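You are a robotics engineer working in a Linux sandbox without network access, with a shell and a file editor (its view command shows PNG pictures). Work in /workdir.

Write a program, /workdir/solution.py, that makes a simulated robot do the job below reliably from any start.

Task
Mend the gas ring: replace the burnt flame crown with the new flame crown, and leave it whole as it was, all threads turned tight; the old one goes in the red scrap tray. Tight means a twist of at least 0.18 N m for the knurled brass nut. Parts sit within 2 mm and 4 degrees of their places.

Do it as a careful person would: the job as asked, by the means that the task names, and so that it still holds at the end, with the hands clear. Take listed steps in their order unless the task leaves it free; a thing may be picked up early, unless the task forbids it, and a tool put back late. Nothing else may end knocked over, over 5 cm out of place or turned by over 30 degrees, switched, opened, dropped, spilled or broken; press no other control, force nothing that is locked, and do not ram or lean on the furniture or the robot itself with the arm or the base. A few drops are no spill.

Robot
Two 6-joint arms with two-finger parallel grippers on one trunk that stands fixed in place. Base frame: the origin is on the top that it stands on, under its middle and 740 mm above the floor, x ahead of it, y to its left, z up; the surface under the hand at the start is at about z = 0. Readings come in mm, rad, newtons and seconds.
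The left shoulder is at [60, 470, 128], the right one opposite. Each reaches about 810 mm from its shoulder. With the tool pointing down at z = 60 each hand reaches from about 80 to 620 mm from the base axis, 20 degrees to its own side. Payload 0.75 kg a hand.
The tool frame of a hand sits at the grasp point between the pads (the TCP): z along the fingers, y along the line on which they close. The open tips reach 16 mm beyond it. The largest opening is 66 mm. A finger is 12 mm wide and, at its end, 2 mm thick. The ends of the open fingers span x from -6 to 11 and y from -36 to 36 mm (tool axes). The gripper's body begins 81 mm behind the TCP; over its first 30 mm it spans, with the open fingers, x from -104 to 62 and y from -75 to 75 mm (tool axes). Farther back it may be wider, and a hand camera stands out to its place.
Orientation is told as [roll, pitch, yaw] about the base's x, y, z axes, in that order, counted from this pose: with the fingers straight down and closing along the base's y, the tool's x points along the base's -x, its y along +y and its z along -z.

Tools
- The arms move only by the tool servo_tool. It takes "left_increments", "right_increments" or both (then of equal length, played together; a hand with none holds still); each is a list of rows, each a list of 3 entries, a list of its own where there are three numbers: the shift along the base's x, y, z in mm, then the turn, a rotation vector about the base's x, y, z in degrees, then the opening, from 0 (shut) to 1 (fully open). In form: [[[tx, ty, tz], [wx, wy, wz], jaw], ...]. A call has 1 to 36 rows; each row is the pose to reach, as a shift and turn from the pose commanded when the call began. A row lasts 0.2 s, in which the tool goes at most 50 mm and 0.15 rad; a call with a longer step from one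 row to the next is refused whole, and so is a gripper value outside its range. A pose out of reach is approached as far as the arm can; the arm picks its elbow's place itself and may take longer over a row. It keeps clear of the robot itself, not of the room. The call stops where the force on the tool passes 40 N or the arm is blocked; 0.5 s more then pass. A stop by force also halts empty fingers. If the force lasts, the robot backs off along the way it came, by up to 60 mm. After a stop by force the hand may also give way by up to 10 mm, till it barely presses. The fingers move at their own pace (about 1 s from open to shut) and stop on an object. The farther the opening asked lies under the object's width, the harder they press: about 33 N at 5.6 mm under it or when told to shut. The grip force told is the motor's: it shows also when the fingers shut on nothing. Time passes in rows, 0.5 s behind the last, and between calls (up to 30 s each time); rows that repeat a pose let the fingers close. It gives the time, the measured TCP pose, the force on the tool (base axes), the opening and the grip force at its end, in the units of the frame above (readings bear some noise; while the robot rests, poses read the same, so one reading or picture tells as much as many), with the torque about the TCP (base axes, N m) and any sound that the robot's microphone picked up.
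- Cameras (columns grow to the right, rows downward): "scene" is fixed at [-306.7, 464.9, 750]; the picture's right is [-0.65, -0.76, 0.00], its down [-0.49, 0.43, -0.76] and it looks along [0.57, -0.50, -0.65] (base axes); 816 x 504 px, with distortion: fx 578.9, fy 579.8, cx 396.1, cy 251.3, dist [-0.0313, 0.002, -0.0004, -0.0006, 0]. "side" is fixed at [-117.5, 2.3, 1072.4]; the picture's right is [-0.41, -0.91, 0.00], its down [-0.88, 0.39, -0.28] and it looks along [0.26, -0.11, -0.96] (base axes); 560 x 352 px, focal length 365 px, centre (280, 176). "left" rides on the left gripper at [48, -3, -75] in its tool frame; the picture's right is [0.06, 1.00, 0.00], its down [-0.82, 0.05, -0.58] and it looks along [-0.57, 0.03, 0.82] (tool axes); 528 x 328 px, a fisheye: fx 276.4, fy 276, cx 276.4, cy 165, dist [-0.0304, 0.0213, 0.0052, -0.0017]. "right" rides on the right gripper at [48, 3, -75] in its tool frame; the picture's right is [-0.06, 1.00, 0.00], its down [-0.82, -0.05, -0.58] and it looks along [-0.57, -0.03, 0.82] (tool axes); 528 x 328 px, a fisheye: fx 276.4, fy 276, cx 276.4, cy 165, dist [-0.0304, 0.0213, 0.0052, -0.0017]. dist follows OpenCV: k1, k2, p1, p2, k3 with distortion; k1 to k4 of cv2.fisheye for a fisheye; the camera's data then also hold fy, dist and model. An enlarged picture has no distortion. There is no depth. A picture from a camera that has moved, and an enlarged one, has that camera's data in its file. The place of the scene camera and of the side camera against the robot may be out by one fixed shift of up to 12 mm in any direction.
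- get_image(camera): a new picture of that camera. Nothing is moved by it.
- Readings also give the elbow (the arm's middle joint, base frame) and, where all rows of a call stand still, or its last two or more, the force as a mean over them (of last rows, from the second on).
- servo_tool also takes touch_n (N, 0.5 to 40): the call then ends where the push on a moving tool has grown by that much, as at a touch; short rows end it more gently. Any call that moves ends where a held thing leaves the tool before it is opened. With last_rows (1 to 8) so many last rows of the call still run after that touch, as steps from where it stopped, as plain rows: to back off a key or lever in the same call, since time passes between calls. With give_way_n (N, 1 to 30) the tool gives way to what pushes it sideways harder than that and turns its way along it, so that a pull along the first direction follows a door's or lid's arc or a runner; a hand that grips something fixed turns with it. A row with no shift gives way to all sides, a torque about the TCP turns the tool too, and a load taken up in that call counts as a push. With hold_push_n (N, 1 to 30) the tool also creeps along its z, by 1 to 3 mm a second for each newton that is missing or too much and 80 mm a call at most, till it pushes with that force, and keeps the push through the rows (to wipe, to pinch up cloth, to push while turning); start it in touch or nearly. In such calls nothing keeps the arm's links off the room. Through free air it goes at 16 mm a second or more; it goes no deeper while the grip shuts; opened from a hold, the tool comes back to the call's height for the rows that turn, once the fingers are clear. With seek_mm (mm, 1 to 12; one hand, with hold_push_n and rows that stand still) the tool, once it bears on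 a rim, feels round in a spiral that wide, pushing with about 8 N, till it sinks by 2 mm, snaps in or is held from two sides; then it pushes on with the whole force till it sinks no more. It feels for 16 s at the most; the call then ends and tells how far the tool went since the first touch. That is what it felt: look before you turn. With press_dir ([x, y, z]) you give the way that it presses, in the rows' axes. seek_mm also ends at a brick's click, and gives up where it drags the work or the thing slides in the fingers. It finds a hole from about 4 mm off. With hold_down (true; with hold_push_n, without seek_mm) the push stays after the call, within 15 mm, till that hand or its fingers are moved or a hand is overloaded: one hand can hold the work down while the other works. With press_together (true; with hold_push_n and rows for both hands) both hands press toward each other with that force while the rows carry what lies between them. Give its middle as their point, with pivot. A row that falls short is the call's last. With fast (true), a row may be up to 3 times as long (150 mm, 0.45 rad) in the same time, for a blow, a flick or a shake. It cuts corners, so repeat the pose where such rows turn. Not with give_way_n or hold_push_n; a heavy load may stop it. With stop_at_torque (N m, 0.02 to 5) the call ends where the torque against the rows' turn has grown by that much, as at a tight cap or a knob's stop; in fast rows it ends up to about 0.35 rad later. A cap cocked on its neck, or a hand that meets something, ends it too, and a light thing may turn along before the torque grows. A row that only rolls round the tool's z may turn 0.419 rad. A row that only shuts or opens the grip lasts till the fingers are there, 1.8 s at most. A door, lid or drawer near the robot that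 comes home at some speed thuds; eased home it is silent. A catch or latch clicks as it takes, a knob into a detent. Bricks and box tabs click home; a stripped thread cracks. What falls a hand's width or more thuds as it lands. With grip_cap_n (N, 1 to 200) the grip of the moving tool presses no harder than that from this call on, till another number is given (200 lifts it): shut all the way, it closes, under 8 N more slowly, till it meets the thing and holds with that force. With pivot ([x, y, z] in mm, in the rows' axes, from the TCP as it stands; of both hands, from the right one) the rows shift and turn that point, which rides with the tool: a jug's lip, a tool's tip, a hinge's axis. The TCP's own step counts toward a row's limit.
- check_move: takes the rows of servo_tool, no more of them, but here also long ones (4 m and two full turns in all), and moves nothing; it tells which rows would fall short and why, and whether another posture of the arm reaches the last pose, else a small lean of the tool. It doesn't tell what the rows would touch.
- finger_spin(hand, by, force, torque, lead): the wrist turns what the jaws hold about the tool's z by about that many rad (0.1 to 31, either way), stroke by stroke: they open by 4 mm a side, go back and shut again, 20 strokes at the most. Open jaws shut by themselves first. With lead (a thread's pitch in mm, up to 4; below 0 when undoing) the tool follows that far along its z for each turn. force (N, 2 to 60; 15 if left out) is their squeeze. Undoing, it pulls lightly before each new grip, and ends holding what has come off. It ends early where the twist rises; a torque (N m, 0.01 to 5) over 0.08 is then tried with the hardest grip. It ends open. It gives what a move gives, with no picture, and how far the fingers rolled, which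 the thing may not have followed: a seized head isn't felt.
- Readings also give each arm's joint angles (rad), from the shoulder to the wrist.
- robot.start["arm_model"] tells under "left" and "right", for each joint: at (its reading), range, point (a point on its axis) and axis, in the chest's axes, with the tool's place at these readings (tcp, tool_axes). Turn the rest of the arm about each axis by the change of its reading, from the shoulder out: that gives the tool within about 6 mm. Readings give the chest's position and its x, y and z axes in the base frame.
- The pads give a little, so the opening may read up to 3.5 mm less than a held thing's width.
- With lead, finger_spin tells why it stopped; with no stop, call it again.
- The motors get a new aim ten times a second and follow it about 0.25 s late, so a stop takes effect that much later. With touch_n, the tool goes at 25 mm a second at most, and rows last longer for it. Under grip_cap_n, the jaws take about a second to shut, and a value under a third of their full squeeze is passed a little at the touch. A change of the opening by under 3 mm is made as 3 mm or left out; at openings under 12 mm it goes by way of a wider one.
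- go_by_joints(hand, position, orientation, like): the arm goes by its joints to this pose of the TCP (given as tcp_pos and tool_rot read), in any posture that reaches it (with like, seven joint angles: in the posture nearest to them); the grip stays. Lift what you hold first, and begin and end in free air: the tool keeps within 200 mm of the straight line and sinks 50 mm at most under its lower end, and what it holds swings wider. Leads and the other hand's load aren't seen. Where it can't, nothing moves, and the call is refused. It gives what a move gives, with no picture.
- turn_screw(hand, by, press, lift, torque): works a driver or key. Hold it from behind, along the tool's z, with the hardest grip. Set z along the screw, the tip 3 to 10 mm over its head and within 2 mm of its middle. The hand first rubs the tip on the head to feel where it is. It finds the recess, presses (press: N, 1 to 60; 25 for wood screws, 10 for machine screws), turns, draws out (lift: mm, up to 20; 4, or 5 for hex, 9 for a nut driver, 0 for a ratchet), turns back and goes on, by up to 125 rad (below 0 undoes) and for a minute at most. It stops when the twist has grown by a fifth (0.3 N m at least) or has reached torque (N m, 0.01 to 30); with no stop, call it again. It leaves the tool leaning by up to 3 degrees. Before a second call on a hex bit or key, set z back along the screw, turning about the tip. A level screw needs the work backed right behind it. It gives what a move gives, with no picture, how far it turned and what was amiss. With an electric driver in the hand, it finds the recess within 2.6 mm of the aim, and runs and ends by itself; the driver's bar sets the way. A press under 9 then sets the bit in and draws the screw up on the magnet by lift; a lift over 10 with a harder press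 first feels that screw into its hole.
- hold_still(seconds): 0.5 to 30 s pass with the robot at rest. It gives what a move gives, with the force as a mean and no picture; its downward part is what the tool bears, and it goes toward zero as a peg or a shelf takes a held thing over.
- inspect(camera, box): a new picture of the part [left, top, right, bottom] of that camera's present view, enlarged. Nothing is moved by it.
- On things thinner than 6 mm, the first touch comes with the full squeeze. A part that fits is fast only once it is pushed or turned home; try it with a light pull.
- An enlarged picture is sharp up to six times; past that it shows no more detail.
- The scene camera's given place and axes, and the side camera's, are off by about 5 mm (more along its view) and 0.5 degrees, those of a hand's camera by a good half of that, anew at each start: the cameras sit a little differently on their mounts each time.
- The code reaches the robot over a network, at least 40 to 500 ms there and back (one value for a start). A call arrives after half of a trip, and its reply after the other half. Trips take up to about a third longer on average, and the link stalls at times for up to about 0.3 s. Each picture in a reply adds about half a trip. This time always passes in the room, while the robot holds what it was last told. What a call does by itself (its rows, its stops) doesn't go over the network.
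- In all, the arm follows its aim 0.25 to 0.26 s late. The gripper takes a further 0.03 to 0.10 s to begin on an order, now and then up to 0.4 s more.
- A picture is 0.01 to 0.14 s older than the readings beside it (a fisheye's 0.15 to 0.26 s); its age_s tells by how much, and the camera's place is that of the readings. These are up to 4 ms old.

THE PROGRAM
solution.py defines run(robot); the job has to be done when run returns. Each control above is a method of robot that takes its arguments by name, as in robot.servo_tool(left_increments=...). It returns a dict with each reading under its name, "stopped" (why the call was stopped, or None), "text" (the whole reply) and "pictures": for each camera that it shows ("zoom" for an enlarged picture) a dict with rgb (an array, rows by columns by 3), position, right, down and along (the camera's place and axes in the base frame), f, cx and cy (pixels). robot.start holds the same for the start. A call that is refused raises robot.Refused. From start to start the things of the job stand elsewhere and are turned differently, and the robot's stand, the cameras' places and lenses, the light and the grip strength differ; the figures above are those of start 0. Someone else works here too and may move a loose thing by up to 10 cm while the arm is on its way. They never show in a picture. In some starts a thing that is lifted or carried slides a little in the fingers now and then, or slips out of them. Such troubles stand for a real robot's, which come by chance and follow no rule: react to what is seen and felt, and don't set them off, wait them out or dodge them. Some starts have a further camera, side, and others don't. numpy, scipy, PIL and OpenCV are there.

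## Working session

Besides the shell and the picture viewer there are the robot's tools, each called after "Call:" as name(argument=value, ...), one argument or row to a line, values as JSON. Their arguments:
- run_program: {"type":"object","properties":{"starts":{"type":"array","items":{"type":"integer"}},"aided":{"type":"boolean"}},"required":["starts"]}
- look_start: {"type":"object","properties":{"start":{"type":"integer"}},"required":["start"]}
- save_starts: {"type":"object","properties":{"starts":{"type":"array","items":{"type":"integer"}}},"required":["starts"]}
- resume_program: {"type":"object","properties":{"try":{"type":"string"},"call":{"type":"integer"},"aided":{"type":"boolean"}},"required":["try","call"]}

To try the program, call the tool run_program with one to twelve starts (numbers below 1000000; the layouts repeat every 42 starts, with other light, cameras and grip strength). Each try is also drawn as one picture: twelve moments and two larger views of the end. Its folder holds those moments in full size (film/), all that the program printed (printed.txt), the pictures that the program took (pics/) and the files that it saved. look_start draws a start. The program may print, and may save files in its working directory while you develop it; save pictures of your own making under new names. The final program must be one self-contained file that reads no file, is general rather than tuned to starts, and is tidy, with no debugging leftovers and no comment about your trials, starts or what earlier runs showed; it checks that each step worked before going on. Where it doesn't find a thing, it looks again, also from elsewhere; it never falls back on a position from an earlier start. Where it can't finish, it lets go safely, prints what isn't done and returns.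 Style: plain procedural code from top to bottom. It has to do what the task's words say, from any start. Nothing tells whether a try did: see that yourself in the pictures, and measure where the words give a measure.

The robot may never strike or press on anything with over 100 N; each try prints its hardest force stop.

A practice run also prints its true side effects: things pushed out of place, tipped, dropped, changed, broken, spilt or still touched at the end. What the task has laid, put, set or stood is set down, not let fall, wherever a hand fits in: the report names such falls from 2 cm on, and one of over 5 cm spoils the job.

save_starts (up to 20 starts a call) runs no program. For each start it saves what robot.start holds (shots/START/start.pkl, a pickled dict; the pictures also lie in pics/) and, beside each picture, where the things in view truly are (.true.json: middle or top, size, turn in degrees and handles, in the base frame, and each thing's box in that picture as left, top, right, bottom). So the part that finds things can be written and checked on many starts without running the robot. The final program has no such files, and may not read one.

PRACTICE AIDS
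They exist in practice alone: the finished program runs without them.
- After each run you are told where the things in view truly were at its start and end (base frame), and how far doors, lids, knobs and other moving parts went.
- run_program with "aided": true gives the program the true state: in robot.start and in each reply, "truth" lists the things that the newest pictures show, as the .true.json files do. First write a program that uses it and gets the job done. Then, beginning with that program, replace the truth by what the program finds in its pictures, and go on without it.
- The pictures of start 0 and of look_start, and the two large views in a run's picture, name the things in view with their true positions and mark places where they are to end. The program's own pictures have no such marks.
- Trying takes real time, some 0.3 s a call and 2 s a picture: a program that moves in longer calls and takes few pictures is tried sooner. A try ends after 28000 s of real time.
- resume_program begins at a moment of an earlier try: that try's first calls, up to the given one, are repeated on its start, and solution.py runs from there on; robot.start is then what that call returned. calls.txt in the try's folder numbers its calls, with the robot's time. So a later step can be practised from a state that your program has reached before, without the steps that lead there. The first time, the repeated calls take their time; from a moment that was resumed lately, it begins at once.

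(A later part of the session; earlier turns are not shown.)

```bash
cd /workdir; cat dev/geo.py; cat dev/base.py; cat dev/gf.json; python3 -c "
import pickle; print(pickle.load(open('dev/g6.pkl','rb')))"
```

```text
from vis import *
G=dict(ro=82,ri=76,rl=69,zt=62,zl=56,zb=44,rc=1.5,ic=0.8,sw=10,st=44,sb=32,lw=16,l1=85,l2=113,l3=97,l4=72,lz=50,
 br=31,bz=46,bc=2,b2=24,b2z=14,hr=19.5,hz=52,hc=1.5,
 so=75,si=65,sz=63,sc=0.8,pi=21,pw=5.5,pz=88,pb=81,pr=62,pz2=93,pb2=76,qw=7,qo=74,qi=64,
 co=30,cc=1.5,cz=69,ch=3.6,no=12.7,nt=12,nh=3.3,ko=28,ki=20.5,kz=8,ti=21.5,to=27.8,tw=4.4,pipez=22,piper=11)
Q=[0,90,180,270]; D=[45,135,225,315]
def base(g):
    return joined(lathe([(g['rl'],g['zb']),(g['ro'],g['zb']),(g['ro'],g['zt']-g['rc']),(g['ro']-g['rc'],g['zt']),(g['ri']+g['ic'],g['zt']),(g['ri'],g['zt']-g['ic']),(g['ri'],g['zl']),(g['rl'],g['zl'])],BLUE,g.get('N',32)),
      ribs([(26,g['sb']),(76,g['sb']),(76,g['st']),(26,g['st'])],g['sw'],BLUE,D),
      ribs([(g['l3'],0),(g['l2'],0),(g['l1'],g['lz']),(g['l4'],g['lz'])],g['lw'],BLUE,D),
      lathe([(0,g['b2z']),(g['b2'],g['b2z']),(g['br'],36),(g['br'],g['bz']-g['bc']),(g['br']-g['bc'],g['bz']),(g['hr'],g['bz']),(g['hr'],g['hz']-g['hc']),(g['hr']-g['hc'],g['hz']),(0,g['hz'])],IRON),
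      lathe([(0,50),(3,50),(3,80),(2.1,81),(0,81)],STEEL,16),
      lathe([(0,20),(g['piper']+2,20),(g['piper'],90),(16,125),(0,125)],IRON,16,pose((0,0,g['pipez']),(0,90,0))))
def support(g,z=0):
    U=lambda L:[(r,h-56+z) for r,h in L]
    return joined(lathe(U([(g['si'],56),(g['so'],56),(g['so'],g['sz']-g['sc']),(g['so']-g['sc'],g['sz']),(g['si']+g['sc'],g['sz']),(g['si'],g['sz']-g['sc'])]),IRON,g.get('N',32)),
      ribs(U([(g['pi'],g['pb']),(g['pr'],g['pb2']),(g['pr'],g['pz2']),(g['pi'],g['pz'])]),g['pw'],IRON,Q),
      ribs(U([(g['qi'],g['sz']),(g['qo'],g['sz']),(g['qo'],90),(g['qo']-4,94),(g['pr'],94),(g['pr'],g['pb2'])]),g['qw'],IRON,Q))
def cap(g,z=0):
    return lathe([(r,h+z) for r,h in [(g['ch'],0),(g['co'],0),(g['co'],9-g.get('cd',g['cc'])),(g['co']-g['cc'],9-g.get('ce',0)),(g['ch'],9)]],ENAMEL)
def nut(g,z=0):
    return lathe([(r,h+z) for r,h in [(g['nh'],0),(g['no'],0),(g['no'],11.5),(g['nt'],13),(g['nh'],13)]],BRASS)
def crown(g,z=0,paint=BRASS):
    return joined(lathe([(g['ki'],z),(g['ko'],z),(g['ko'],z+g['kz']),(g['ki'],z+g['kz'])],paint),
      ribs([(g['ti'],z+g['kz']),(g['to'],z+g['kz']),(g['to'],z+14),(g['ti'],z+14)],g['tw'],paint,np.arange(24)*15+g.get('ph',0)))
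def whole(g): return joined(base(g),support(g,56),cap(g,60),nut(g,69),lathe([(20,46),(28,46),(28,60),(20,60)],IRON))
def overlay(view,shape,frame,others=[],sc=2,gain=1.0,spacing=6,im=None):
    if im is None: im=cv2.resize((255*(np.clip(view['rgb'][...,::-1],0,255)/255)**(1/gain)).astype(np.uint8),None,fx=sc,fy=sc,interpolation=cv2.INTER_CUBIC)
    p,n,pa=outline(view,shape,frame,others,spacing)
    if not len(p): return im
    px=project(view,carry(frame,p))
    pl,me=edge_candidates(view,px,n,pa,3); ok=(me*np.exp(-.5*(pl/.8)**2)).sum(1)>0.25
    for q,t,o in zip(px,pa[0]!=pa[1],ok):
        c=tuple(int(round(x)) for x in (q+.5)*sc-.5)
        cv2.circle(im,c,1,((0,255,0) if o else (0,0,255)) if t else ((255,255,0) if o else (255,0,255)),-1)
    return im
GF=dict(x0=-6,x1=6,zt=16,t=2,y0=0,X0=-16,X1=16,T=22,Y0=0,zt1=16)
def fingers(g,w):
    out=[]
    for s in (-1,1):
        tip=np.array([(g['x0'],g['y0'],g['zt']),(g['x1'],g['y0'],g['zt1']),(g['x1'],g['t'],g['zt1']),(g['x0'],g['t'],g['zt'])],float)
        root=np.array([(g['X0'],g['Y0'],-25),(g['X1'],g['Y0'],-25),(g['X1'],g['T'],-25),(g['X0'],g['T'],-25)],float)
        rings=np.array([0*tip+tip.mean(0),tip,root,0*root+root.mean(0)])
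        out.append(skin((rings+[0,w/2,0])*[1,s,1],FINGER))
    S=joined(*out); S['edges']=S['edges'][S['edges'][:,:2,2].max(1)>0]
    R=joined(*[skin((np.array([[(x*k,22+y*k,z) for x,y in ((-21,-20),(21,-20),(21,20),(-21,20))] for k,z in ((0,-22),(1,-22),(1,-60),(0,-60))])+[0,w/2,0])*[1,s,1],FINGER) for s in (-1,1)])
    R['edges']=R['edges'][:0]
    return joined(S,R)
G.update(tl=65,tw2=50,tr=8,tt=3,tz=25,tb=0)
def tray(g):
    def ring(inset,z):
        a=np.radians(np.arange(4)[:,None]*90+[0,30,60,90]).ravel(); s=np.repeat([(1,1),(-1,1),(-1,-1),(1,-1)],4,0)
        return np.c_[s*[g['tl']-g['tr'],g['tw2']-g['tr']]+(g['tr']-inset)*np.c_[np.cos(a),np.sin(a)],np.full(16,z)]
    return skin([ring(0,0)*[0,0,1],ring(g['tb'],0),ring(0,g['tz']),ring(g['tt'],g['tz']),ring(g['tt'],4),ring(0,4)*[0,0,1]],RED)
import numpy as np, cv2, pickle
from scipy.spatial.transform import Rotation as Rot
DOWN = np.diag([-1., 1., -1.])
J6 = [0,1,3,4,5,6]
def pose_of(r, h):
    return np.array(r[h+'_tcp_pos']), Rot.from_euler('xyz', r[h+'_tool_rot']).as_matrix() @ DOWN
def fk(m, q):
    R = np.eye(3); t = np.zeros(3)
    for k, j in enumerate(J6):
        a = np.array(m['axis'][j]); a /= np.linalg.norm(a); p = np.array(m['point'][j])
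        Q = Rot.from_rotvec(a*(q[k]-m['at'][j])).as_matrix()
        t = t + R@(p - Q@p); R = R@Q
    return R@np.array(m['tcp'])+t+[0,0,128], R@Rot.from_matrix(np.array(m['tool_axes']).T).as_matrix()
def row(p0,R0,p,R,jaw):
    return [[float(x) for x in p-p0],[float(x) for x in np.degrees(Rot.from_matrix(R@R0.T).as_rotvec())],jaw]
def line(robot, r, h, p, R, jaw=1, step=25):
    p0,R0 = pose_of(r,h)
    w = Rot.from_matrix(R@R0.T).as_rotvec(); d = np.array(p)-p0
    n = int(max(np.linalg.norm(d)/step, np.linalg.norm(w)/0.13))+1
    rows=[[[float(x) for x in d*k/n],[float(x) for x in np.degrees(w)*k/n],jaw] for k in range(1,n+1)]
    return robot.servo_tool(**{h+'_increments':rows+[rows[-1]]})
def yawR(y, pitch=0): return Rot.from_euler('xyz',[0,np.radians(pitch),np.radians(y)]).as_matrix()@DOWN
def truth(r,n): return [t for t in r['truth'] if t['name']==n][0]
def slim(r): return {k:v for k,v in r.items() if k not in ('pictures','text')}
{"x0": -2.6182647446250575, "x1": 7.458004064232873, "zt": 16, "t": 1.4619928748548727, "y0": -0.0794590474033741, "X0": -17.426692368425893, "X1": 15.492116936236794, "T": 20.067775231140576, "Y0": 4.087402066812096, "zt1": 15.949774502191175}{'ro': 83.2697271304784, 'ri': 75.29450421636406, 'rl': 66.15771362342579, 'zt': 62.13776104193081, 'zl': 56, 'zb': 41.90154492841358, 'rc': 1.3752566342016388, 'ic': 3.0705595971150412, 'sw': 9.886682043459826, 'st': 40.21111281602339, 'sb': 27.24733746614086, 'lw': 17.40586240209589, 'l1': 83.87086982551845, 'l2': 111.7909977092158, 'l3': 94.7597957358845, 'l4': 72.42809426133819, 'lz': 49.665293423412606, 'br': 31.877224258523157, 'bz': 46, 'bc': 0.15, 'b2': 29.715855277320628, 'b2z': 20.32469437886258, 'hr': 19.5, 'hz': 52, 'hc': 1.5, 'so': 75, 'si': 66.1590055477003, 'sz': 63.95190437457331,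 'sc': 0.4710753240106073, 'pi': 21.13494657382459, 'pw': 5.73216458750904, 'pz': 93.73818905113096, 'pb': 84.4117811513799, 'pr': 60.40009504804128, 'pz2': 93.86582205690873, 'pb2': 78.23466471713154, 'qw': 5.681248078934671, 'qo': 73.61130506258266, 'qi': 64.24297251619694, 'co': 30, 'cc': 1.8409300680028113, 'cz': 69, 'ch': 3.6, 'no': 11.993303995035483, 'nt': 12.484494022801828, 'nh': 2.0087624357389147, 'ko': 28, 'ki': 21.89979350884575, 'kz': 8.8824606234888, 'ti': 21.90022137400276, 'to': 28.39944609098875, 'tw': 4.3543574895100585, 'pipez': 26.573834127364613, 'piper': 9.445074411832922, 'tl': 65, 'tw2': 50.13466321855453, 'tr': 9.767891689441337, 'tt': 2.21003223161919, 'tz': 25, 'tb': 0.17388106813085738, 'cd': 1.81631023135152, 'N': 36}
```

```bash
cd /workdir; cat dev/exp5.py; cat dev/bundle.py; cat dev/fit6.py; cat dev/plot.py; cat dev/mont.py
```

```text
def run(robot):
    r = robot.start; log=[]
    c = np.array(truth(r,'knurled brass nut')['centre']); nc=np.array(truth(r,'new flame crown')['centre']); tr=np.array(truth(r,'red scrap tray')['centre'])
    def zz(tag,cam,box):
        p = robot.inspect(camera=cam, box=box)['pictures']['zoom']; log.append((tag,cam,slim(r),p))
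    park={'left':[280,480,170],'right':[280,-600,170]}
    for h in park:
        r = line(robot, r, h, [280,park[h][1],280], yawR(0))
        r = line(robot, r, h, park[h], yawR(0))
        for jaw in (0.15,0.55,1):
            r = robot.servo_tool(**{h+'_increments':[[[0,0,0],[0,0,0],jaw]]*2}); zz('fing',h,[130,30,410,230])
    r = line(robot, r, 'right', tr+[0,0,80], yawR(0)); zz('tray','right',[100,0,450,120])
    r = line(robot, r, 'right', tr+[0,0,50], yawR(70)); zz('tray','right',[100,0,450,120])
    r = line(robot, r, 'right', park['right'], yawR(0))
    az=np.degrees(np.arctan2(nc[1]-470,nc[0]-60))
    for y,z in ((0,60),(-50,30),(50,30)):
        r = line(robot, r, 'left', nc+[0,0,z+10], yawR(az+y)); zz('nc','left',[170,10,370,200])
    r = line(robot, r, 'left', park['left'], yawR(0))
    for h,sy in (('left',470),('right',-470)):
        if np.hypot(c[0]-60,c[1]-sy)>545: continue
        az=np.degrees(np.arctan2(c[1]-sy,c[0]-60))
        for y,z in ((0,100),(0,55),(-60,55),(-120,55),(60,55),(120,55),(0,55)):
            r = line(robot, r, h, c+[0,0,z], yawR(az+y/2))
            r = line(robot, r, h, c+[0,0,z], yawR(az+y)); zz('ring',h,[110,0,430,140])
            if y in (0,60): zz('ringc',h,[190,20,350,190])
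        r = line(robot, r, h, park[h], yawR(0))
    pickle.dump((slim(robot.start),log),open('log.pkl','wb'))
import sys,time,pickle,json; sys.path.insert(0,'dev')
from geo import *; from plot import grid
np.set_printoptions(precision=2,suppress=True,linewidth=200)
def locate(shape,pts):
    a=shape['edges'][:,0]; d=shape['edges'][:,1]-a
    t=np.clip((pts@d.T-np.sum(a*d,1))/np.sum(d*d,1),0,1)
    dist=np.sum(pts**2,1)[:,None]-2*pts@a.T+np.sum(a*a,1)-2*t*(pts@d.T-np.sum(a*d,1))+t*t*np.sum(d*d,1)
    i=dist.argmin(1); return i,t[np.arange(len(pts)),i]
def bundle(obs,g,keys,sig,reaches,g0=None):
    """obs: list of dict(views, build, frame, others, slack, guess)"""
    g0=g0 or dict(g)
    for reach in reaches:
        cache={}; rows=[]
        for o in obs:
            F=o['frame']; acc=[]
            for v in o['views']:
                b=v.get('build',o.get('build'))
                if b not in cache:
                    S=b(g); dS=[]
                    for k in keys:
                        S2=b({**g,k:g[k]+0.002}); dS.append((S2['edges'][:,:2]-S['edges'][:,:2])/0.002 if len(S2['edges'])==len(S['edges']) else 0*S['edges'][:,:2])
                    cache[b]=S,dS
                S,dS=cache[b]
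                p,n,pa=outline(v,S,F,o['others'],5)
                if not len(p): continue
                px=project(v,carry(F,p)); i,t=locate(S,p)
                J=[np.sum((project(v,carry(moved(F,0.01*a),p))-px)*n,1)/0.01 for a in np.eye(6)]
                K=[np.sum((project(v,carry(F,p+0.01*(d[i,0]*(1-t[:,None])+d[i,1]*t[:,None])))-px)*n,1)/0.01 for d in dS]
                acc.append((np.transpose(J),np.transpose(K),*edge_candidates(v,px,n,pa,reach),pa[0]!=pa[1]))
            rows.append([np.concatenate(c) for c in zip(*acc)])
        dg=np.zeros(len(keys)); dp=np.zeros((len(obs),6)); sg=np.array([sig.get(k,sig['*']) for k in keys])
        for w in np.geomspace(reach/2,max(reach/8,0.7),10):
            A=np.diag(sg**-2.); bb=np.array([g0[k]-g[k] for k in keys])*sg**-2.; st=[]
            for o,(J,K,pl,me,tel),d in zip(obs,rows,dp):
                W=me*np.exp(-.5*((pl-(J@d+K@dg)[:,None])/w)**2); tot=W.sum(1)+1e-9; aim=(W*pl).sum(1)/tot; tr=tot/(tot+.3)/(1+w)**2
                sl=np.array(o['slack'],float)
                H=np.linalg.inv((J.T*tr)@J+np.diag(sl**-2)); gj=(J.T*tr)@aim-gap(o['guess'],o['frame'])*sl**-2; C=(J.T*tr)@K
                A+=(K.T*tr)@K-C.T@H@C; bb+=(K.T*tr)@aim-C.T@H@gj; st.append((H,gj,C)); o['q']=np.mean(tot[tel]>.25)
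            dg=np.linalg.solve(A,bb); dp=[H@(gj-C@dg) for H,gj,C in st]
        for k,d in zip(keys,dg): g[k]=float(g[k]+d)
        for k in g:
            if k in('rc','ic','sc','bc','hc','cc','cd'): g[k]=max(g[k],0.15)
        for o,d in zip(obs,dp): o['frame']=moved(o['frame'],d)
        print(reach,'q',round(np.mean([o['q'] for o in obs]),3),flush=True)
    print({k:round(g[k],2) for k in keys})
    return g
def search(views,S,T,others,slack,span=(-8,0,8),reaches=(24,12,6)):
    best=None
    for dx in span:
        for dy in span:
            res=fit(views,S,T,others,slack,reaches,moved(T,views[0]['frame'][:3,:3]@[dx,dy,0]))
            if best is None or res[1]>best[1]: best=res
    return best
def tool(r,h):
    T=pose(r[h+'_tcp_pos']); T[:3,:3]=Rotation.from_euler('xyz',r[h+'_tool_rot']).as_matrix()@np.diag([-1.,1,-1]); return T
from bundle import *
g,robs=pickle.load(open('dev/obs4.pkl','rb')); g={**G,**g}; g['N']=36; W=whole(g)
gf=json.load(open('dev/gf.json')); obs=[]; tobs=[]; ringerr={}
for s in (5,7,11,12,14,17,20,24):
    st,log=pickle.load(open(f'runs/009_start{s}/log.pkl','rb')); C={}
    tr=lambda n:(lambda t:pose(t['centre'][:2]+[0],(0,0,t['yaw'])))([t for t in st['truth'] if t['name']==n][0])
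    for tag,h,r,p in (log[2],log[5]):
        v=as_view(p); v['rgb']=np.repeat(v['rgb'].max(2,keepdims=True),3,2); v['frame']=inv(tool(r,h))@v['frame']
        best=max((fit([v],fingers(gf,r[h+'_width']),np.eye(4),[],[4,4,4,.3,.3,.3],(24,12,6,4),pose((dx,dy,2))) for dx in(-6,0,6) for dy in (-3,3)),key=lambda x:x[1]); C[h]=inv(best[0])@v['frame']
    for tag,h,r,p in log:
        T=tool(r,h); v=as_view(p); v['frame']=T@C[h]; O=[(fingers(gf,65),T)]
        if tag=='ring' and (s,h) not in ringerr:
            t0=time.time(); R=[fit([v],W,c,O,[10,10,10,4,4,4],(20,10,6,4)) for c in sweep(v,W,tr('pan support'),O,60,count=1)]
            ringerr[s,h]=(gap(tr('pan support')@pose((0,0,100)),R[0][0]@pose((0,0,100))),r[h+'_joint angles']); print(s,h,[round(x[1],2) for x in R],round(time.time()-t0,2))
        if tag in('nc','tray'):
            b,n,L=(crown,'new flame crown',obs) if tag=='nc' else (tray,'red scrap tray',tobs); S=b(g)
            R=[fit([v],S,c,O,[10,10,10,4,4,6],(20,10,6,4)) for c in sweep(v,S,tr(n),O,40,(-5,0,5))]
            L.append(dict(views=[v],build=b,frame=max(R,key=lambda x:x[1])[0],guess=tr(n),slack=[10,10,10,4,4,6],others=O,id=(s,h),q6=r[h+'_joint angles']))
g=bundle(obs,g,'ki kz ti to tw'.split(),{'*':2},(10,8,6,4,4))
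g=bundle(tobs,g,'tr tt tb tw2'.split(),{'*':2},(10,8,6,4,4))
last=None
for o in obs+tobs:
    if o['id']!=last and o['id'] in ringerr: print('RING    ',*ringerr[o['id']])
    last=o['id']; print(o['id'],gap(o['guess']@pose((0,0,40)),o['frame']@pose((0,0,40))),round(o['q'],2),o['q6'][:4])
pickle.dump(g,open('dev/g6.pkl','wb'))
grid([overlay(o['views'][0],o['build'](g),o['frame'],o['others'],sc=1.3) for o in (obs[1],obs[14],tobs[0])],3,'dev/m1.png')
import numpy as np, cv2
COL=[(200,0,0),(0,0,220),(0,150,0),(160,0,160),(0,140,200),(120,120,0),(0,0,0)]
def panel(series,title='',w=400,h=260,dots=True,lines=True):
    im=np.full((h,w,3),255,np.uint8)
    X=np.concatenate([np.asarray(s[0],float) for s in series]);Y=np.concatenate([np.asarray(s[1],float) for s in series])
    x0,x1,y0,y1=np.nanmin(X),np.nanmax(X)+1e-9,np.nanmin(Y),np.nanmax(Y)+1e-9
    f=lambda x,y:(int(45+(x-x0)/(x1-x0)*(w-55)),int(h-20-(y-y0)/(y1-y0)*(h-40)))
    for v in np.linspace(y0,y1,5):
        cv2.line(im,f(x0,v),f(x1,v),(225,225,225),1); cv2.putText(im,'%.3g'%v,(0,f(x0,v)[1]+4),0,0.35,(0,0,0),1)
    for v in np.linspace(x0,x1,5):
        cv2.line(im,f(v,y0),f(v,y1),(225,225,225),1); cv2.putText(im,'%.3g'%v,(f(v,y0)[0]-15,h-5),0,0.35,(0,0,0),1)
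    for k,s in enumerate(series):
        P=[f(x,y) for x,y in zip(*s[:2]) if np.isfinite(y)]
        if lines:
            for a,b in zip(P,P[1:]): cv2.line(im,a,b,COL[k%7],1,cv2.LINE_AA)
        if dots:
            for a in P: cv2.circle(im,a,1,COL[k%7],-1)
    cv2.putText(im,title,(50,13),0,0.42,(0,0,0),1)
    return im
def grid(ims,cols,path):
    h=max(i.shape[0] for i in ims); w=max(i.shape[1] for i in ims)
    M=np.zeros((((len(ims)+cols-1)//cols)*h,cols*w,3),np.uint8)
    for k,i in enumerate(ims):
        r,c=divmod(k,cols); M[r*h:r*h+i.shape[0],c*w:c*w+i.shape[1]]=i
    cv2.imwrite(path,M)
import sys, cv2, numpy as np
out=sys.argv[1]; cols=int(sys.argv[2]); sc=float(sys.argv[3]); fs=sys.argv[4:]
ims=[cv2.imread(f) for f in fs]
ims=[cv2.resize(i,None,fx=sc,fy=sc,interpolation=cv2.INTER_AREA if sc<1 else cv2.INTER_CUBIC) for i in ims]
h=max(i.shape[0] for i in ims); w=max(i.shape[1] for i in ims)
rows=(len(ims)+cols-1)//cols
M=np.zeros((rows*h,cols*w,3),np.uint8)
for k,(i,f) in enumerate(zip(ims,fs)):
    r,c=divmod(k,cols); M[r*h:r*h+i.shape[0],c*w:c*w+i.shape[1]]=i
    cv2.putText(M,f[-34:],(c*w+3,r*h+12),cv2.FONT_HERSHEY_SIMPLEX,0.4,(0,255,255),1)
cv2.imwrite(out,M)
```

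View /workdir/start0/pics/000_scene.png

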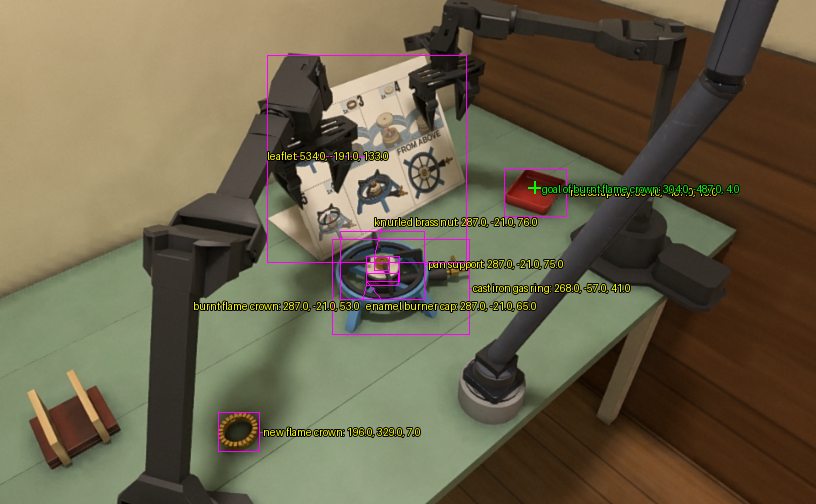

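```bash
cd /workdir; cat shots/0/pics/*scene.true.json | head -c 5000; ls shots/0/pics; python3 dev/mont.py dev/m1.png 4 0.75 shots/{0,1,2,3,4,5}/pics/*{left,right}.png
```

```text
{"time_s": 0.0, "things": [{"name": "cast iron gas ring", "centre": [268.0, -57.0, 41.0], "size": [252.0, 171.0, 81.0], "yaw": -117.0, "tilt": 0, "foot_top_z": [0.0, 81.0], "box": [332, 239, 469, 334]}, {"name": "new flame crown", "centre": [196.0, 329.0, 7.0], "size": [56.0, 56.0, 14.0], "yaw": 173.0, "tilt": 0, "foot_top_z": [0.0, 14.0], "box": [218, 412, 259, 451]}, {"name": "enamel burner cap", "centre": [287.0, -21.0, 65.0], "size": [60.0, 60.0, 9.0], "yaw": -117.0, "tilt": 0, "foot_top_z": [60.0, 69.0], "box": [366, 256, 399, 281]}, {"name": "pan support", "centre": [287.0, -21.0, 75.0], "size": [150.0, 150.0, 38.0], "yaw": -117.0, "tilt": 0, "foot_top_z": [56.0, 94.0], "box": [340, 231, 424, 299]}, {"name": "knurled brass nut", "centre": [287.0, -21.0, 76.0], "size": [26.0, 26.0, 13.0], "yaw": -117.0, "tilt": 0, "foot_top_z": [69.0, 82.0], "box": [374, 256, 389, 270]}, {"name": "burnt flame crown", "centre": [287.0, -21.0, 53.0], "size": [56.0, 56.0, 14.0], "yaw": -117.0, "tilt": 0, "foot_top_z": [46.0, 60.0], "box": [366, 273, 398, 285]}, {"name": "scrap", "top": [304.0, -487.0, 4.0], "size": [124.0, 94.0], "yaw": -72.0}, {"name": "leaflet", "centre": [534.0, -191.0, 133.0], "size": [420.0, 193.0, 265.0], "yaw": -88.0, "tilt": 0, "foot_top_z": [0.0, 265.0], "box": [267, 55, 466, 262]}, {"name": "red scrap tray", "centre": [304.0, -487.0, 13.0], "size": [130.0, 100.0, 25.0], "yaw": -72.0, "tilt": 0, "foot_top_z": [0.0, 25.0], "box": [504, 169, 566, 216]}]}000_left.json
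000_left.png
000_left.true.json
000_right.json
000_right.png
000_right.true.json
000_scene.json
000_scene.png
000_scene.true.json
000_side.json
000_side.png
000_side.true.json
```

View /workdir/dev/m1.png

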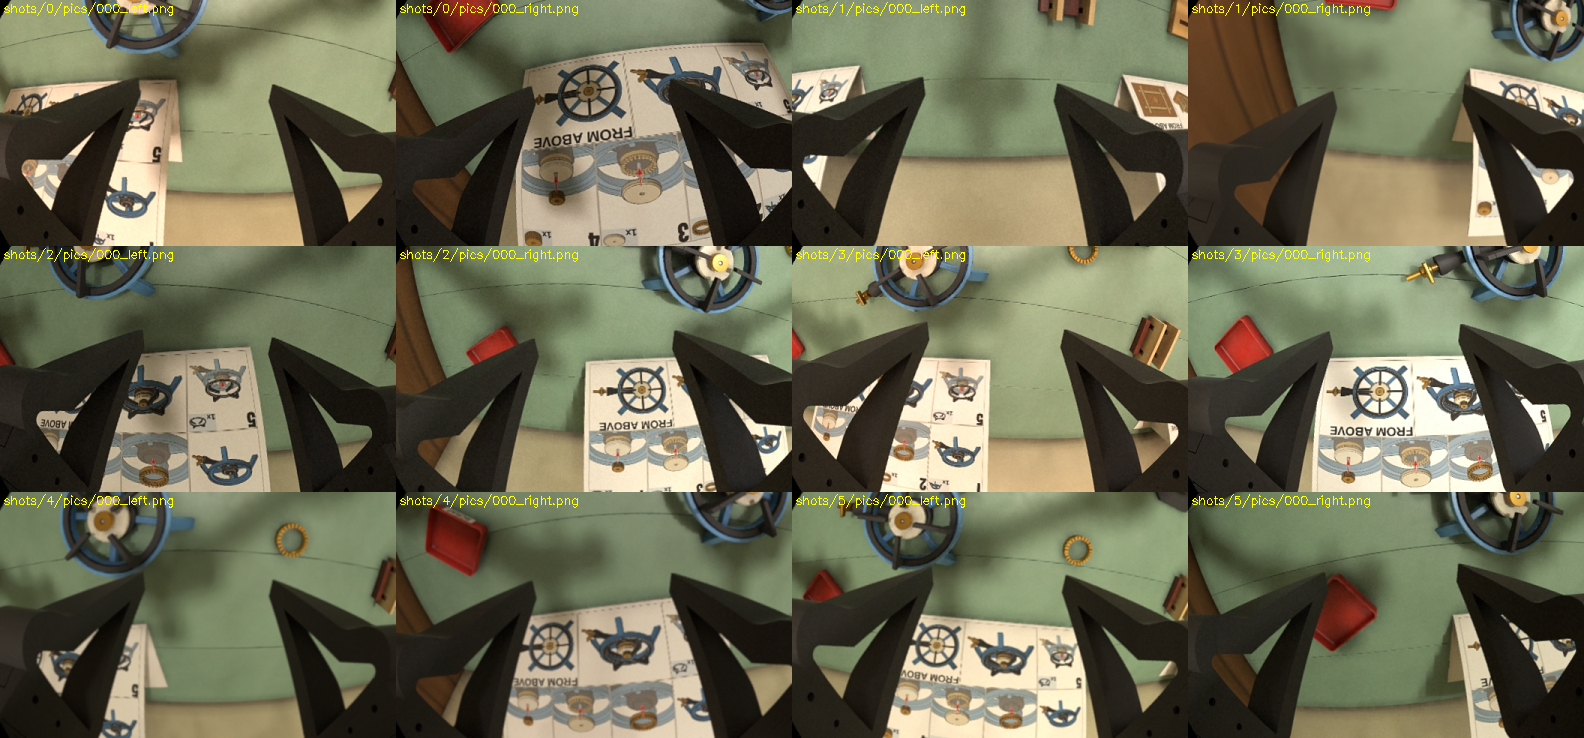

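```bash
cd /workdir; cat dev/table.py; python3 - <<'E'
import json,glob,pickle,numpy as np
for s in range(30):
    T={}
    for f in glob.glob(f'shots/{s}/pics/*.true.json'):
        for t in json.load(open(f))['things']: T[t['name']]=t
    st=pickle.load(open(f'shots/{s}/start.pkl','rb'))
    g=lambda n:(tuple(int(x) for x in T[n]['centre'][:2])+(int(T[n]['yaw']),)) if n in T else None
    oth=[(n,g(n),T[n]['size']) for n in T if n not in ('pan support','new flame crown','red scrap tray','leaflet','scrap','cast iron gas ring','enamel burner cap','knurled brass nut','burnt flame crown')]
    print(s,g('pan support'),g('new flame crown'),g('red scrap tray'),g('leaflet'),np.round(st['left_tcp_pos']),np.round(st['right_tcp_pos']),[(o[0][:9],o[1][:2]) for o in oth])
E
python3 dev/mont.py dev/m1.png 4 0.5 shots/{1,2,3,4,5,6,7,8,9,10,11,12}/pics/*scene.png
```

```text
import pickle, json, glob
for s in range(30):
    st=pickle.load(open(f'shots/{s}/start.pkl','rb'))
    th={}
    for f in glob.glob(f'shots/{s}/pics/*.true.json'):
        for t in json.load(open(f))['things']: th[t['name']]=t
    g=lambda n:(th[n]['centre'][:2]+[th[n]['yaw']]) if n in th else None
    I=lambda v:[int(x) for x in v] if v is not None else None
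    print(s, 'ring',I(g('pan support')),'new',I(g('new flame crown')),'tray',I(g('red scrap tray')),'leaf',I(g('leaflet')),'blk',I(g('draining block')),'side',I(st['pictures']['side']['position']) if 'side' in st['pictures'] else None, int(st['pictures']['scene']['f']), int(st['pictures']['left']['f']), [n for n in th if n not in ('pan support','new flame crown','red scrap tray','leaflet','draining block','scrap','burnt flame crown','cast iron gas ring','enamel burner cap','knurled brass nut','short mould end')])
0 (287, -21, -117) (196, 329, 173) (304, -487, -72) (534, -191, -88) [346.  70. 238.] [ 388. -267.  240.] []
1 (286, -91, -98) (109, 45, 32) (260, -417, -100) (532, -10, -93) [396. 469. 301.] [ 328. -320.  309.] [('short mou', (310, 638)), ('draining ', (310, 610))]
2 (267, -26, -98) (176, 185, -41) (491, -404, -62) (559, 15, -82) [335. 110. 238.] [ 309. -170.  279.] []
3 (265, 102, -62) (213, 369, -106) (461, -372, -63) (574, 25, -87) [282. 215. 299.] [346. -64. 238.] []
4 (277, 59, -145) (311, 325, 26) (331, -389, -126) (598, -120, -83) [305. 179. 240.] [ 333. -113.  238.] []
5 (262, -21, -103) (307, 263, 130) (434, -307, -57) (575, 110, -92) [267. 110. 282.] [ 305. -177.  239.] []
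6 (293, 17, -93) (319, 269, -146) (266, -338, -54) (614, 35, -90) [316. 159. 239.] [ 320. -150.  239.] []
7 (256, 44, -24) (400, 341, 125) (431, -402, -65) (618, -91, -90) [351. 227. 240.] [ 337. -102.  239.] [('short mou', (360, 582))]
8 (189, -37, -44) (324, 211, 53) (292, -403, -85) (569, -122, -99) [348.  62. 238.] [ 300. -188.  283.] []
9 (208, -67, -39) (326, 252, 57) (287, -430, -54) (516, -34, -89) [285.  43. 261.] [ 371. -292.  240.] []
10 (301, -18, -123) (175, 206, -48) (238, -374, -75) (589, -185, -88) [332. 120. 239.] [ 301. -183.  240.] [('short mou', (360, 482)), ('draining ', (360, 510))]
11 (215, -29, -84) (271, 281, -4) (407, -502, -55) (594, -178, -84) [281.  66. 271.] [ 282. -213.  313.] []
12 (248, 56, -64) (363, 305, -120) (234, -285, -94) (565, -135, -88) [315. 160. 239.] [340. -88. 238.] []
13 (243, -89, -52) (359, 280, 157) (250, -422, -108) (571, 31, -83) [348.  56. 238.] [ 412. -340.  240.] []
14 (262, 19, -68) (196, 410, 12) (241, -357, -107) (561, -92, -79) [325. 137. 239.] [ 326. -134.  238.] [('short mou', (360, 532))]
15 (249, -17, -77) (512, 239, -96) (388, -354, -93) (609, -62, -88) [340.  93. 238.] [ 322. -142.  260.] []
16 (310, 2, -135) (491, 395, -104) (226, -339, -59) (603, -74, -91) [334. 115. 239.] [ 333. -114.  238.] []
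17 (218, -30, -50) (297, 404, 39) (229, -427, -85) (608, -48, -85) [344.  80. 238.] [ 309. -171.  240.] []
18 (247, 15, -99) (419, 312, -106) (309, -373, -113) (594, -117, -84) [314. 162. 239.] [274. -89. 274.] []
19 (333, -64, -119) (275, 178, 151) (295, -396, -60) (586, -155, -88) [288.  21. 258.] [ 286. -209.  277.] []
20 (231, 53, -70) (212, 215, 171) (323, -348, -107) (575, -7, -91) [319. 153. 287.] [ 323. -140.  240.] []
21 (272, 77, -137) (329, 287, 32) (338, -421, -67) (529, -63, -88) [314. 163. 286.] [346. -65. 238.] []
22 (219, 20, -61) (309, 202, 67) (298, -266, -85) (527, -40, -83) [310. 169. 239.] [ 333. -115.  238.] []
23 (254, 73, -128) (264, 316, 33) (243, -349, -70) (512, -127, -84) [285. 210. 293.] [346. -62. 238.] []
24 (212, -16, -33) (295, 339, 34) (256, -308, -94) (577, 99, -89) [334. 113. 238.] [ 328. -127.  239.] []
25 (288, 67, -95) (309, 241, 109) (318, -347, -114) (580, 92, -101) [320. 150. 239.] [338. -96. 238.] []
26 (277, 95, -59) (434, 347, 59) (265, -412, -97) (580, 62, -84) [302. 184. 277.] [ 338. -101.  264.] []
27 (256, -73, -36) (271, 300, -124) (361, -422, -116) (606, -30, -96) [348.  60. 238.] [ 317. -273.  288.] []
28 (320, 51, -71) (416, 393, -75) (227, -388, -56) (583, -135, -91) [309. 171. 259.] [344. -70. 238.] [('short mou', (360, 532))]
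29 (333, -111, -106) (362, 368, 100) (378, -397, -67) (579, 7, -92) [347.  66. 238.] [ 312. -279.  318.] []
```

View /workdir/dev/m1.png

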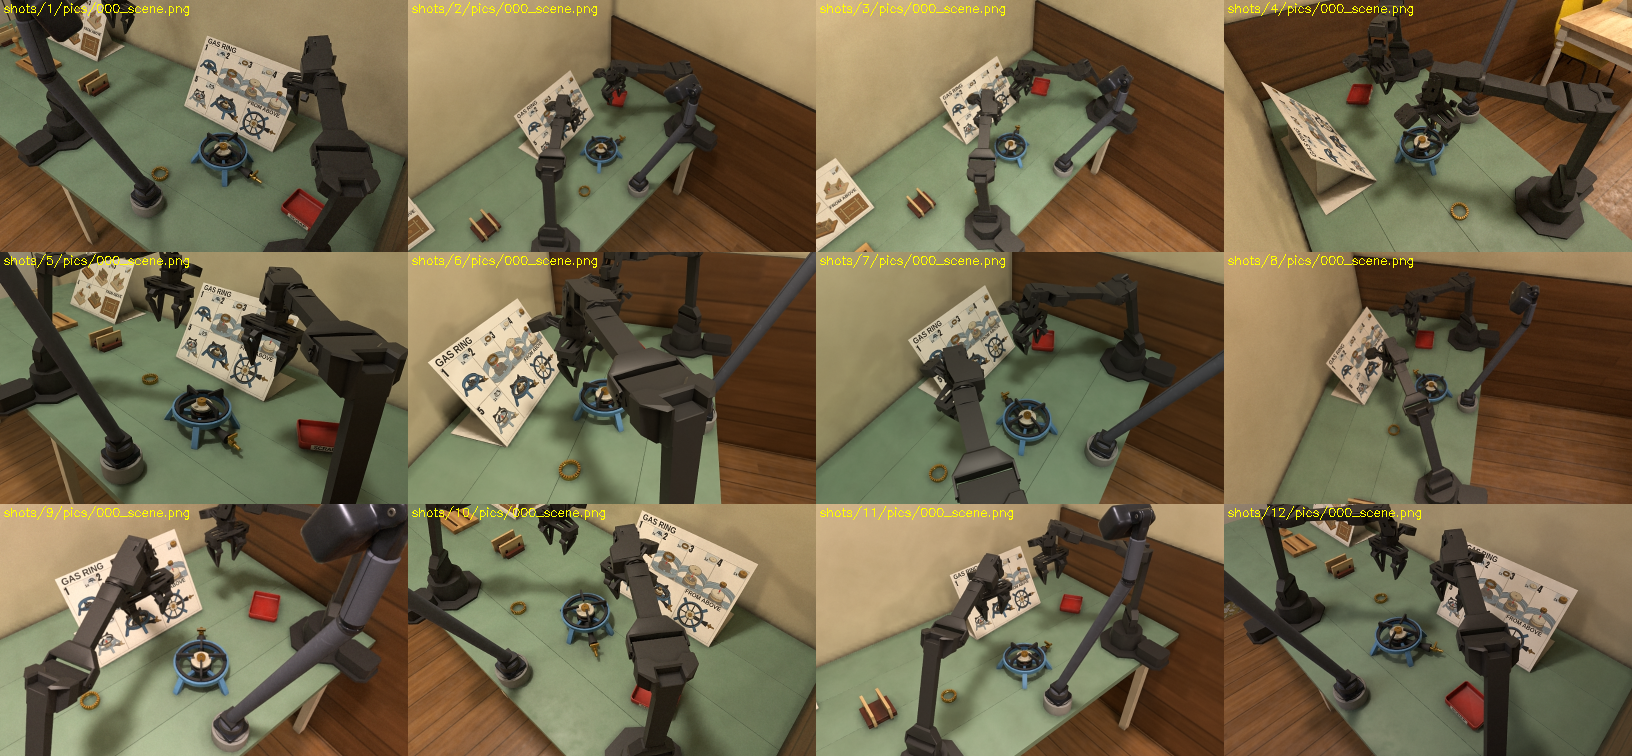

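```bash
cd /workdir; python3 - <<'E'
import pickle,numpy as np
st=pickle.load(open('shots/3/start.pkl','rb'))
for k,p in st['pictures'].items(): print(k,{a:(b if a!='rgb' else b.shape) for a,b in p.items()})
print(st['arm_model']); print([k for k in st])
st,log=pickle.load(open('runs/009_start5/log.pkl','rb'))
for tag,h,r,p in log[:1]+log[6:9]: print(tag,{a:(b if a!='rgb' else b.shape) for a,b in p.items()})
print([ (np.round(pickle.load(open(f'shots/{s}/start.pkl','rb'))['pictures']['scene'].get('dist',[0])[0],3)) for s in range(30)])
E
```

```text
scene {'position': array([-435.2,  828.8, 1463.7]), 'right': array([-0.7306, -0.6828,  0.    ]), 'down': array([-0.5244,  0.5612, -0.6404]), 'along': array([ 0.4372, -0.4679, -0.7681]), 'f': 668.1, 'cx': 396.1, 'cy': 251.3, 'fy': 669.2, 'dist': array([-0.0313,  0.002 , -0.0004, -0.0006,  0.    ]), 'model': 'radial', 'age_s': 0.129, 'rgb': (504, 816, 3)}
right {'position': array([298.8, -60.1, 312.8]), 'right': array([ 0.0512,  0.9985, -0.0191]), 'down': array([ 0.8252, -0.0315,  0.564 ]), 'along': array([ 0.5626, -0.0447, -0.8256]), 'f': 276.4, 'cx': 276.4, 'cy': 165.0, 'fy': 276.0, 'dist': array([-0.0304,  0.0213,  0.0052, -0.0017]), 'model': 'fisheye', 'age_s': 0.197, 'rgb': (328, 528, 3)}
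left {'position': array([234.9, 210.7, 374.3]), 'right': array([-0.0549,  0.9985,  0.012 ]), 'down': array([0.824 , 0.0386, 0.5653]), 'along': array([ 0.5639,  0.0408, -0.8248]), 'f': 276.4, 'cx': 276.4, 'cy': 165.0, 'fy': 276.0, 'dist': array([-0.0304,  0.0213,  0.0052, -0.0017]), 'model': 'fisheye', 'age_s': 0.217, 'rgb': (328, 528, 3)}
side {'position': array([  26.7,   13.3, 1091.1]), 'right': array([-0.0435, -0.9991,  0.    ]), 'down': array([-0.9756,  0.0425, -0.2154]), 'along': array([ 0.2152, -0.0094, -0.9765]), 'f': 445.2, 'cx': 280.0, 'cy': 176.0, 'age_s': 0.133, 'rgb': (352, 560, 3)}
{'left': {'at': [0.85434, -0.03368, 0.00017, 1.37218, 0.00105, 1.82073, 0.84998], 'range': [[-3.05433, 3.05433], [-1.81514, 1.22173], [0.0, 0.0], [0.03491, 3.10669], [-3.05433, 3.05433], [-1.8326, 2.19911], [-3.05433, 3.05433]], 'point': [[60.0, 470.0, -48.0], [60.0, 470.0, 0.0], [60.0, 470.0, 0.0], [92.4, 432.7, 301.9], [220.3, 286.0, 347.9], [284.2, 212.6, 370.9], [282.9, 213.9, 266.2]], 'axis': [[0.0, 0.0, -1.0], [0.7542, 0.6567, 0.0], [0.0, 0.0, 0.0], [0.7542, 0.6567, 0.0], [-0.639, 0.7339, -0.2302], [0.7543, 0.6565, -0.0011], [0.0124, -0.0126, 0.9998]], 'slides': [False, False, False, False, False, False, False], 'tcp': [281.8, 215.1, 171.2], 'tool_axes': [[-0.9999, 0.0038, 0.0117], [0.0039, 0.9999, 0.0126], [-0.0116, 0.0126, -0.9999]]}, 'right': {'at': [0.95766, 0.58818, 0.0, 0.66706, 0.00157, 1.90869, 0.94806], 'range': [[-3.05433, 3.05433], [-1.81514, 1.22173], [0.0, 0.0], [0.03491, 3.10669], [-3.05433, 3.05433], [-1.8326, 2.19911], [-3.05433, 3.05433]], 'point': [[60.0, -470.0, -48.0], [60.0, -470.0, 0.0], [60.0, -470.0, 0.0], [184.3, -293.3, 216.6], [293.7, -137.9, 278.6], [348.4, -60.1, 309.7], [346.9, -61.9, 205.0]], 'axis': [[0.0, 0.0, 1.0], [-0.8178, 0.5754, 0.0], [0.0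, 0.0, 0.0], [-0.8178, 0.5754, 0.0], [0.547, 0.7775, 0.3103], [-0.8181, 0.575, 0.0015], [-0.0141, -0.0174, -0.9998]], 'slides': [False, False, False, False, False, False, False], 'tcp': [345.7, -63.6, 110.0], 'tool_axes': [[-0.9999, -0.0092, 0.0134], [-0.0094, 0.9998, -0.0172], [-0.0133, -0.0173, -0.9998]]}}
['stopped', 'text', 'time_s', 'left_tcp_pos', 'left_tool_rot', 'left_wrist_force', 'left_moment', 'left_width', 'left_grasp_force', 'left_joint angles', 'left_elbow', 'right_tcp_pos', 'right_tool_rot', 'right_wrist_force', 'right_moment', 'right_width', 'right_grasp_force', 'right_joint angles', 'right_elbow', 'chest position', 'chest axes', 'pictures', 'arm_model']
fing {'position': array([229.7, 477.7, 245.5]), 'right': array([-5.640e-02,  9.984e-01,  3.000e-04]), 'down': array([0.8133, 0.0458, 0.5801]), 'along': array([ 0.5791,  0.033 , -0.8146]), 'f': 425.9, 'cx': 278.6, 'cy': 335.3, 'age_s': 0.201, 'rgb': (528, 528, 3)}
tray {'position': array([ 382.7, -309.7,  166.4]), 'right': array([ 0.054 ,  0.9983, -0.0187]), 'down': array([ 0.8177, -0.0335,  0.5747]), 'along': array([ 0.5731, -0.0463, -0.8181]), 'f': 300.9, 'cx': 266.8, 'cy': 413.7, 'age_s': 0.168, 'rgb': (528, 528, 3)}
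tray {'position': array([ 419.1, -346.6,  138. ]), 'right': array([-0.9121,  0.4098,  0.0148]), 'down': array([0.3403, 0.7364, 0.5848]), 'along': array([ 0.2287,  0.5384, -0.8111]), 'f': 300.9, 'cx': 266.8, 'cy': 413.7, 'age_s': 0.163, 'rgb': (528, 528, 3)}
nc {'position': array([267.3, 296.7, 149.9]), 'right': array([0.5898, 0.8075, 0.0041]), 'down': array([ 0.6619, -0.4864,  0.5704]), 'along': array([ 0.4625, -0.3336, -0.8214]), 'f': 609.5, 'cx': 282.6, 'cy': 429.0, 'age_s': 0.192, 'rgb': (528, 528, 3)}
[np.float64(-0.031), np.float64(-0.031), np.float64(-0.031), np.float64(-0.031), np.float64(-0.031), np.float64(-0.031), np.float64(-0.031), np.float64(-0.031), np.float64(-0.031), np.float64(-0.031), np.float64(-0.031), np.float64(-0.031), np.float64(-0.031), np.float64(-0.031), np.float64(-0.031), np.float64(-0.031), np.float64(-0.031), np.float64(-0.031), np.float64(-0.031), np.float64(-0.031), np.float64(-0.031), np.float64(-0.031), np.float64(-0.031), np.float64(-0.031), np.float64(-0.031), np.float64(-0.031), np.float64(-0.031), np.float64(-0.031), np.float64(-0.031), np.float64(-0.031)]
```

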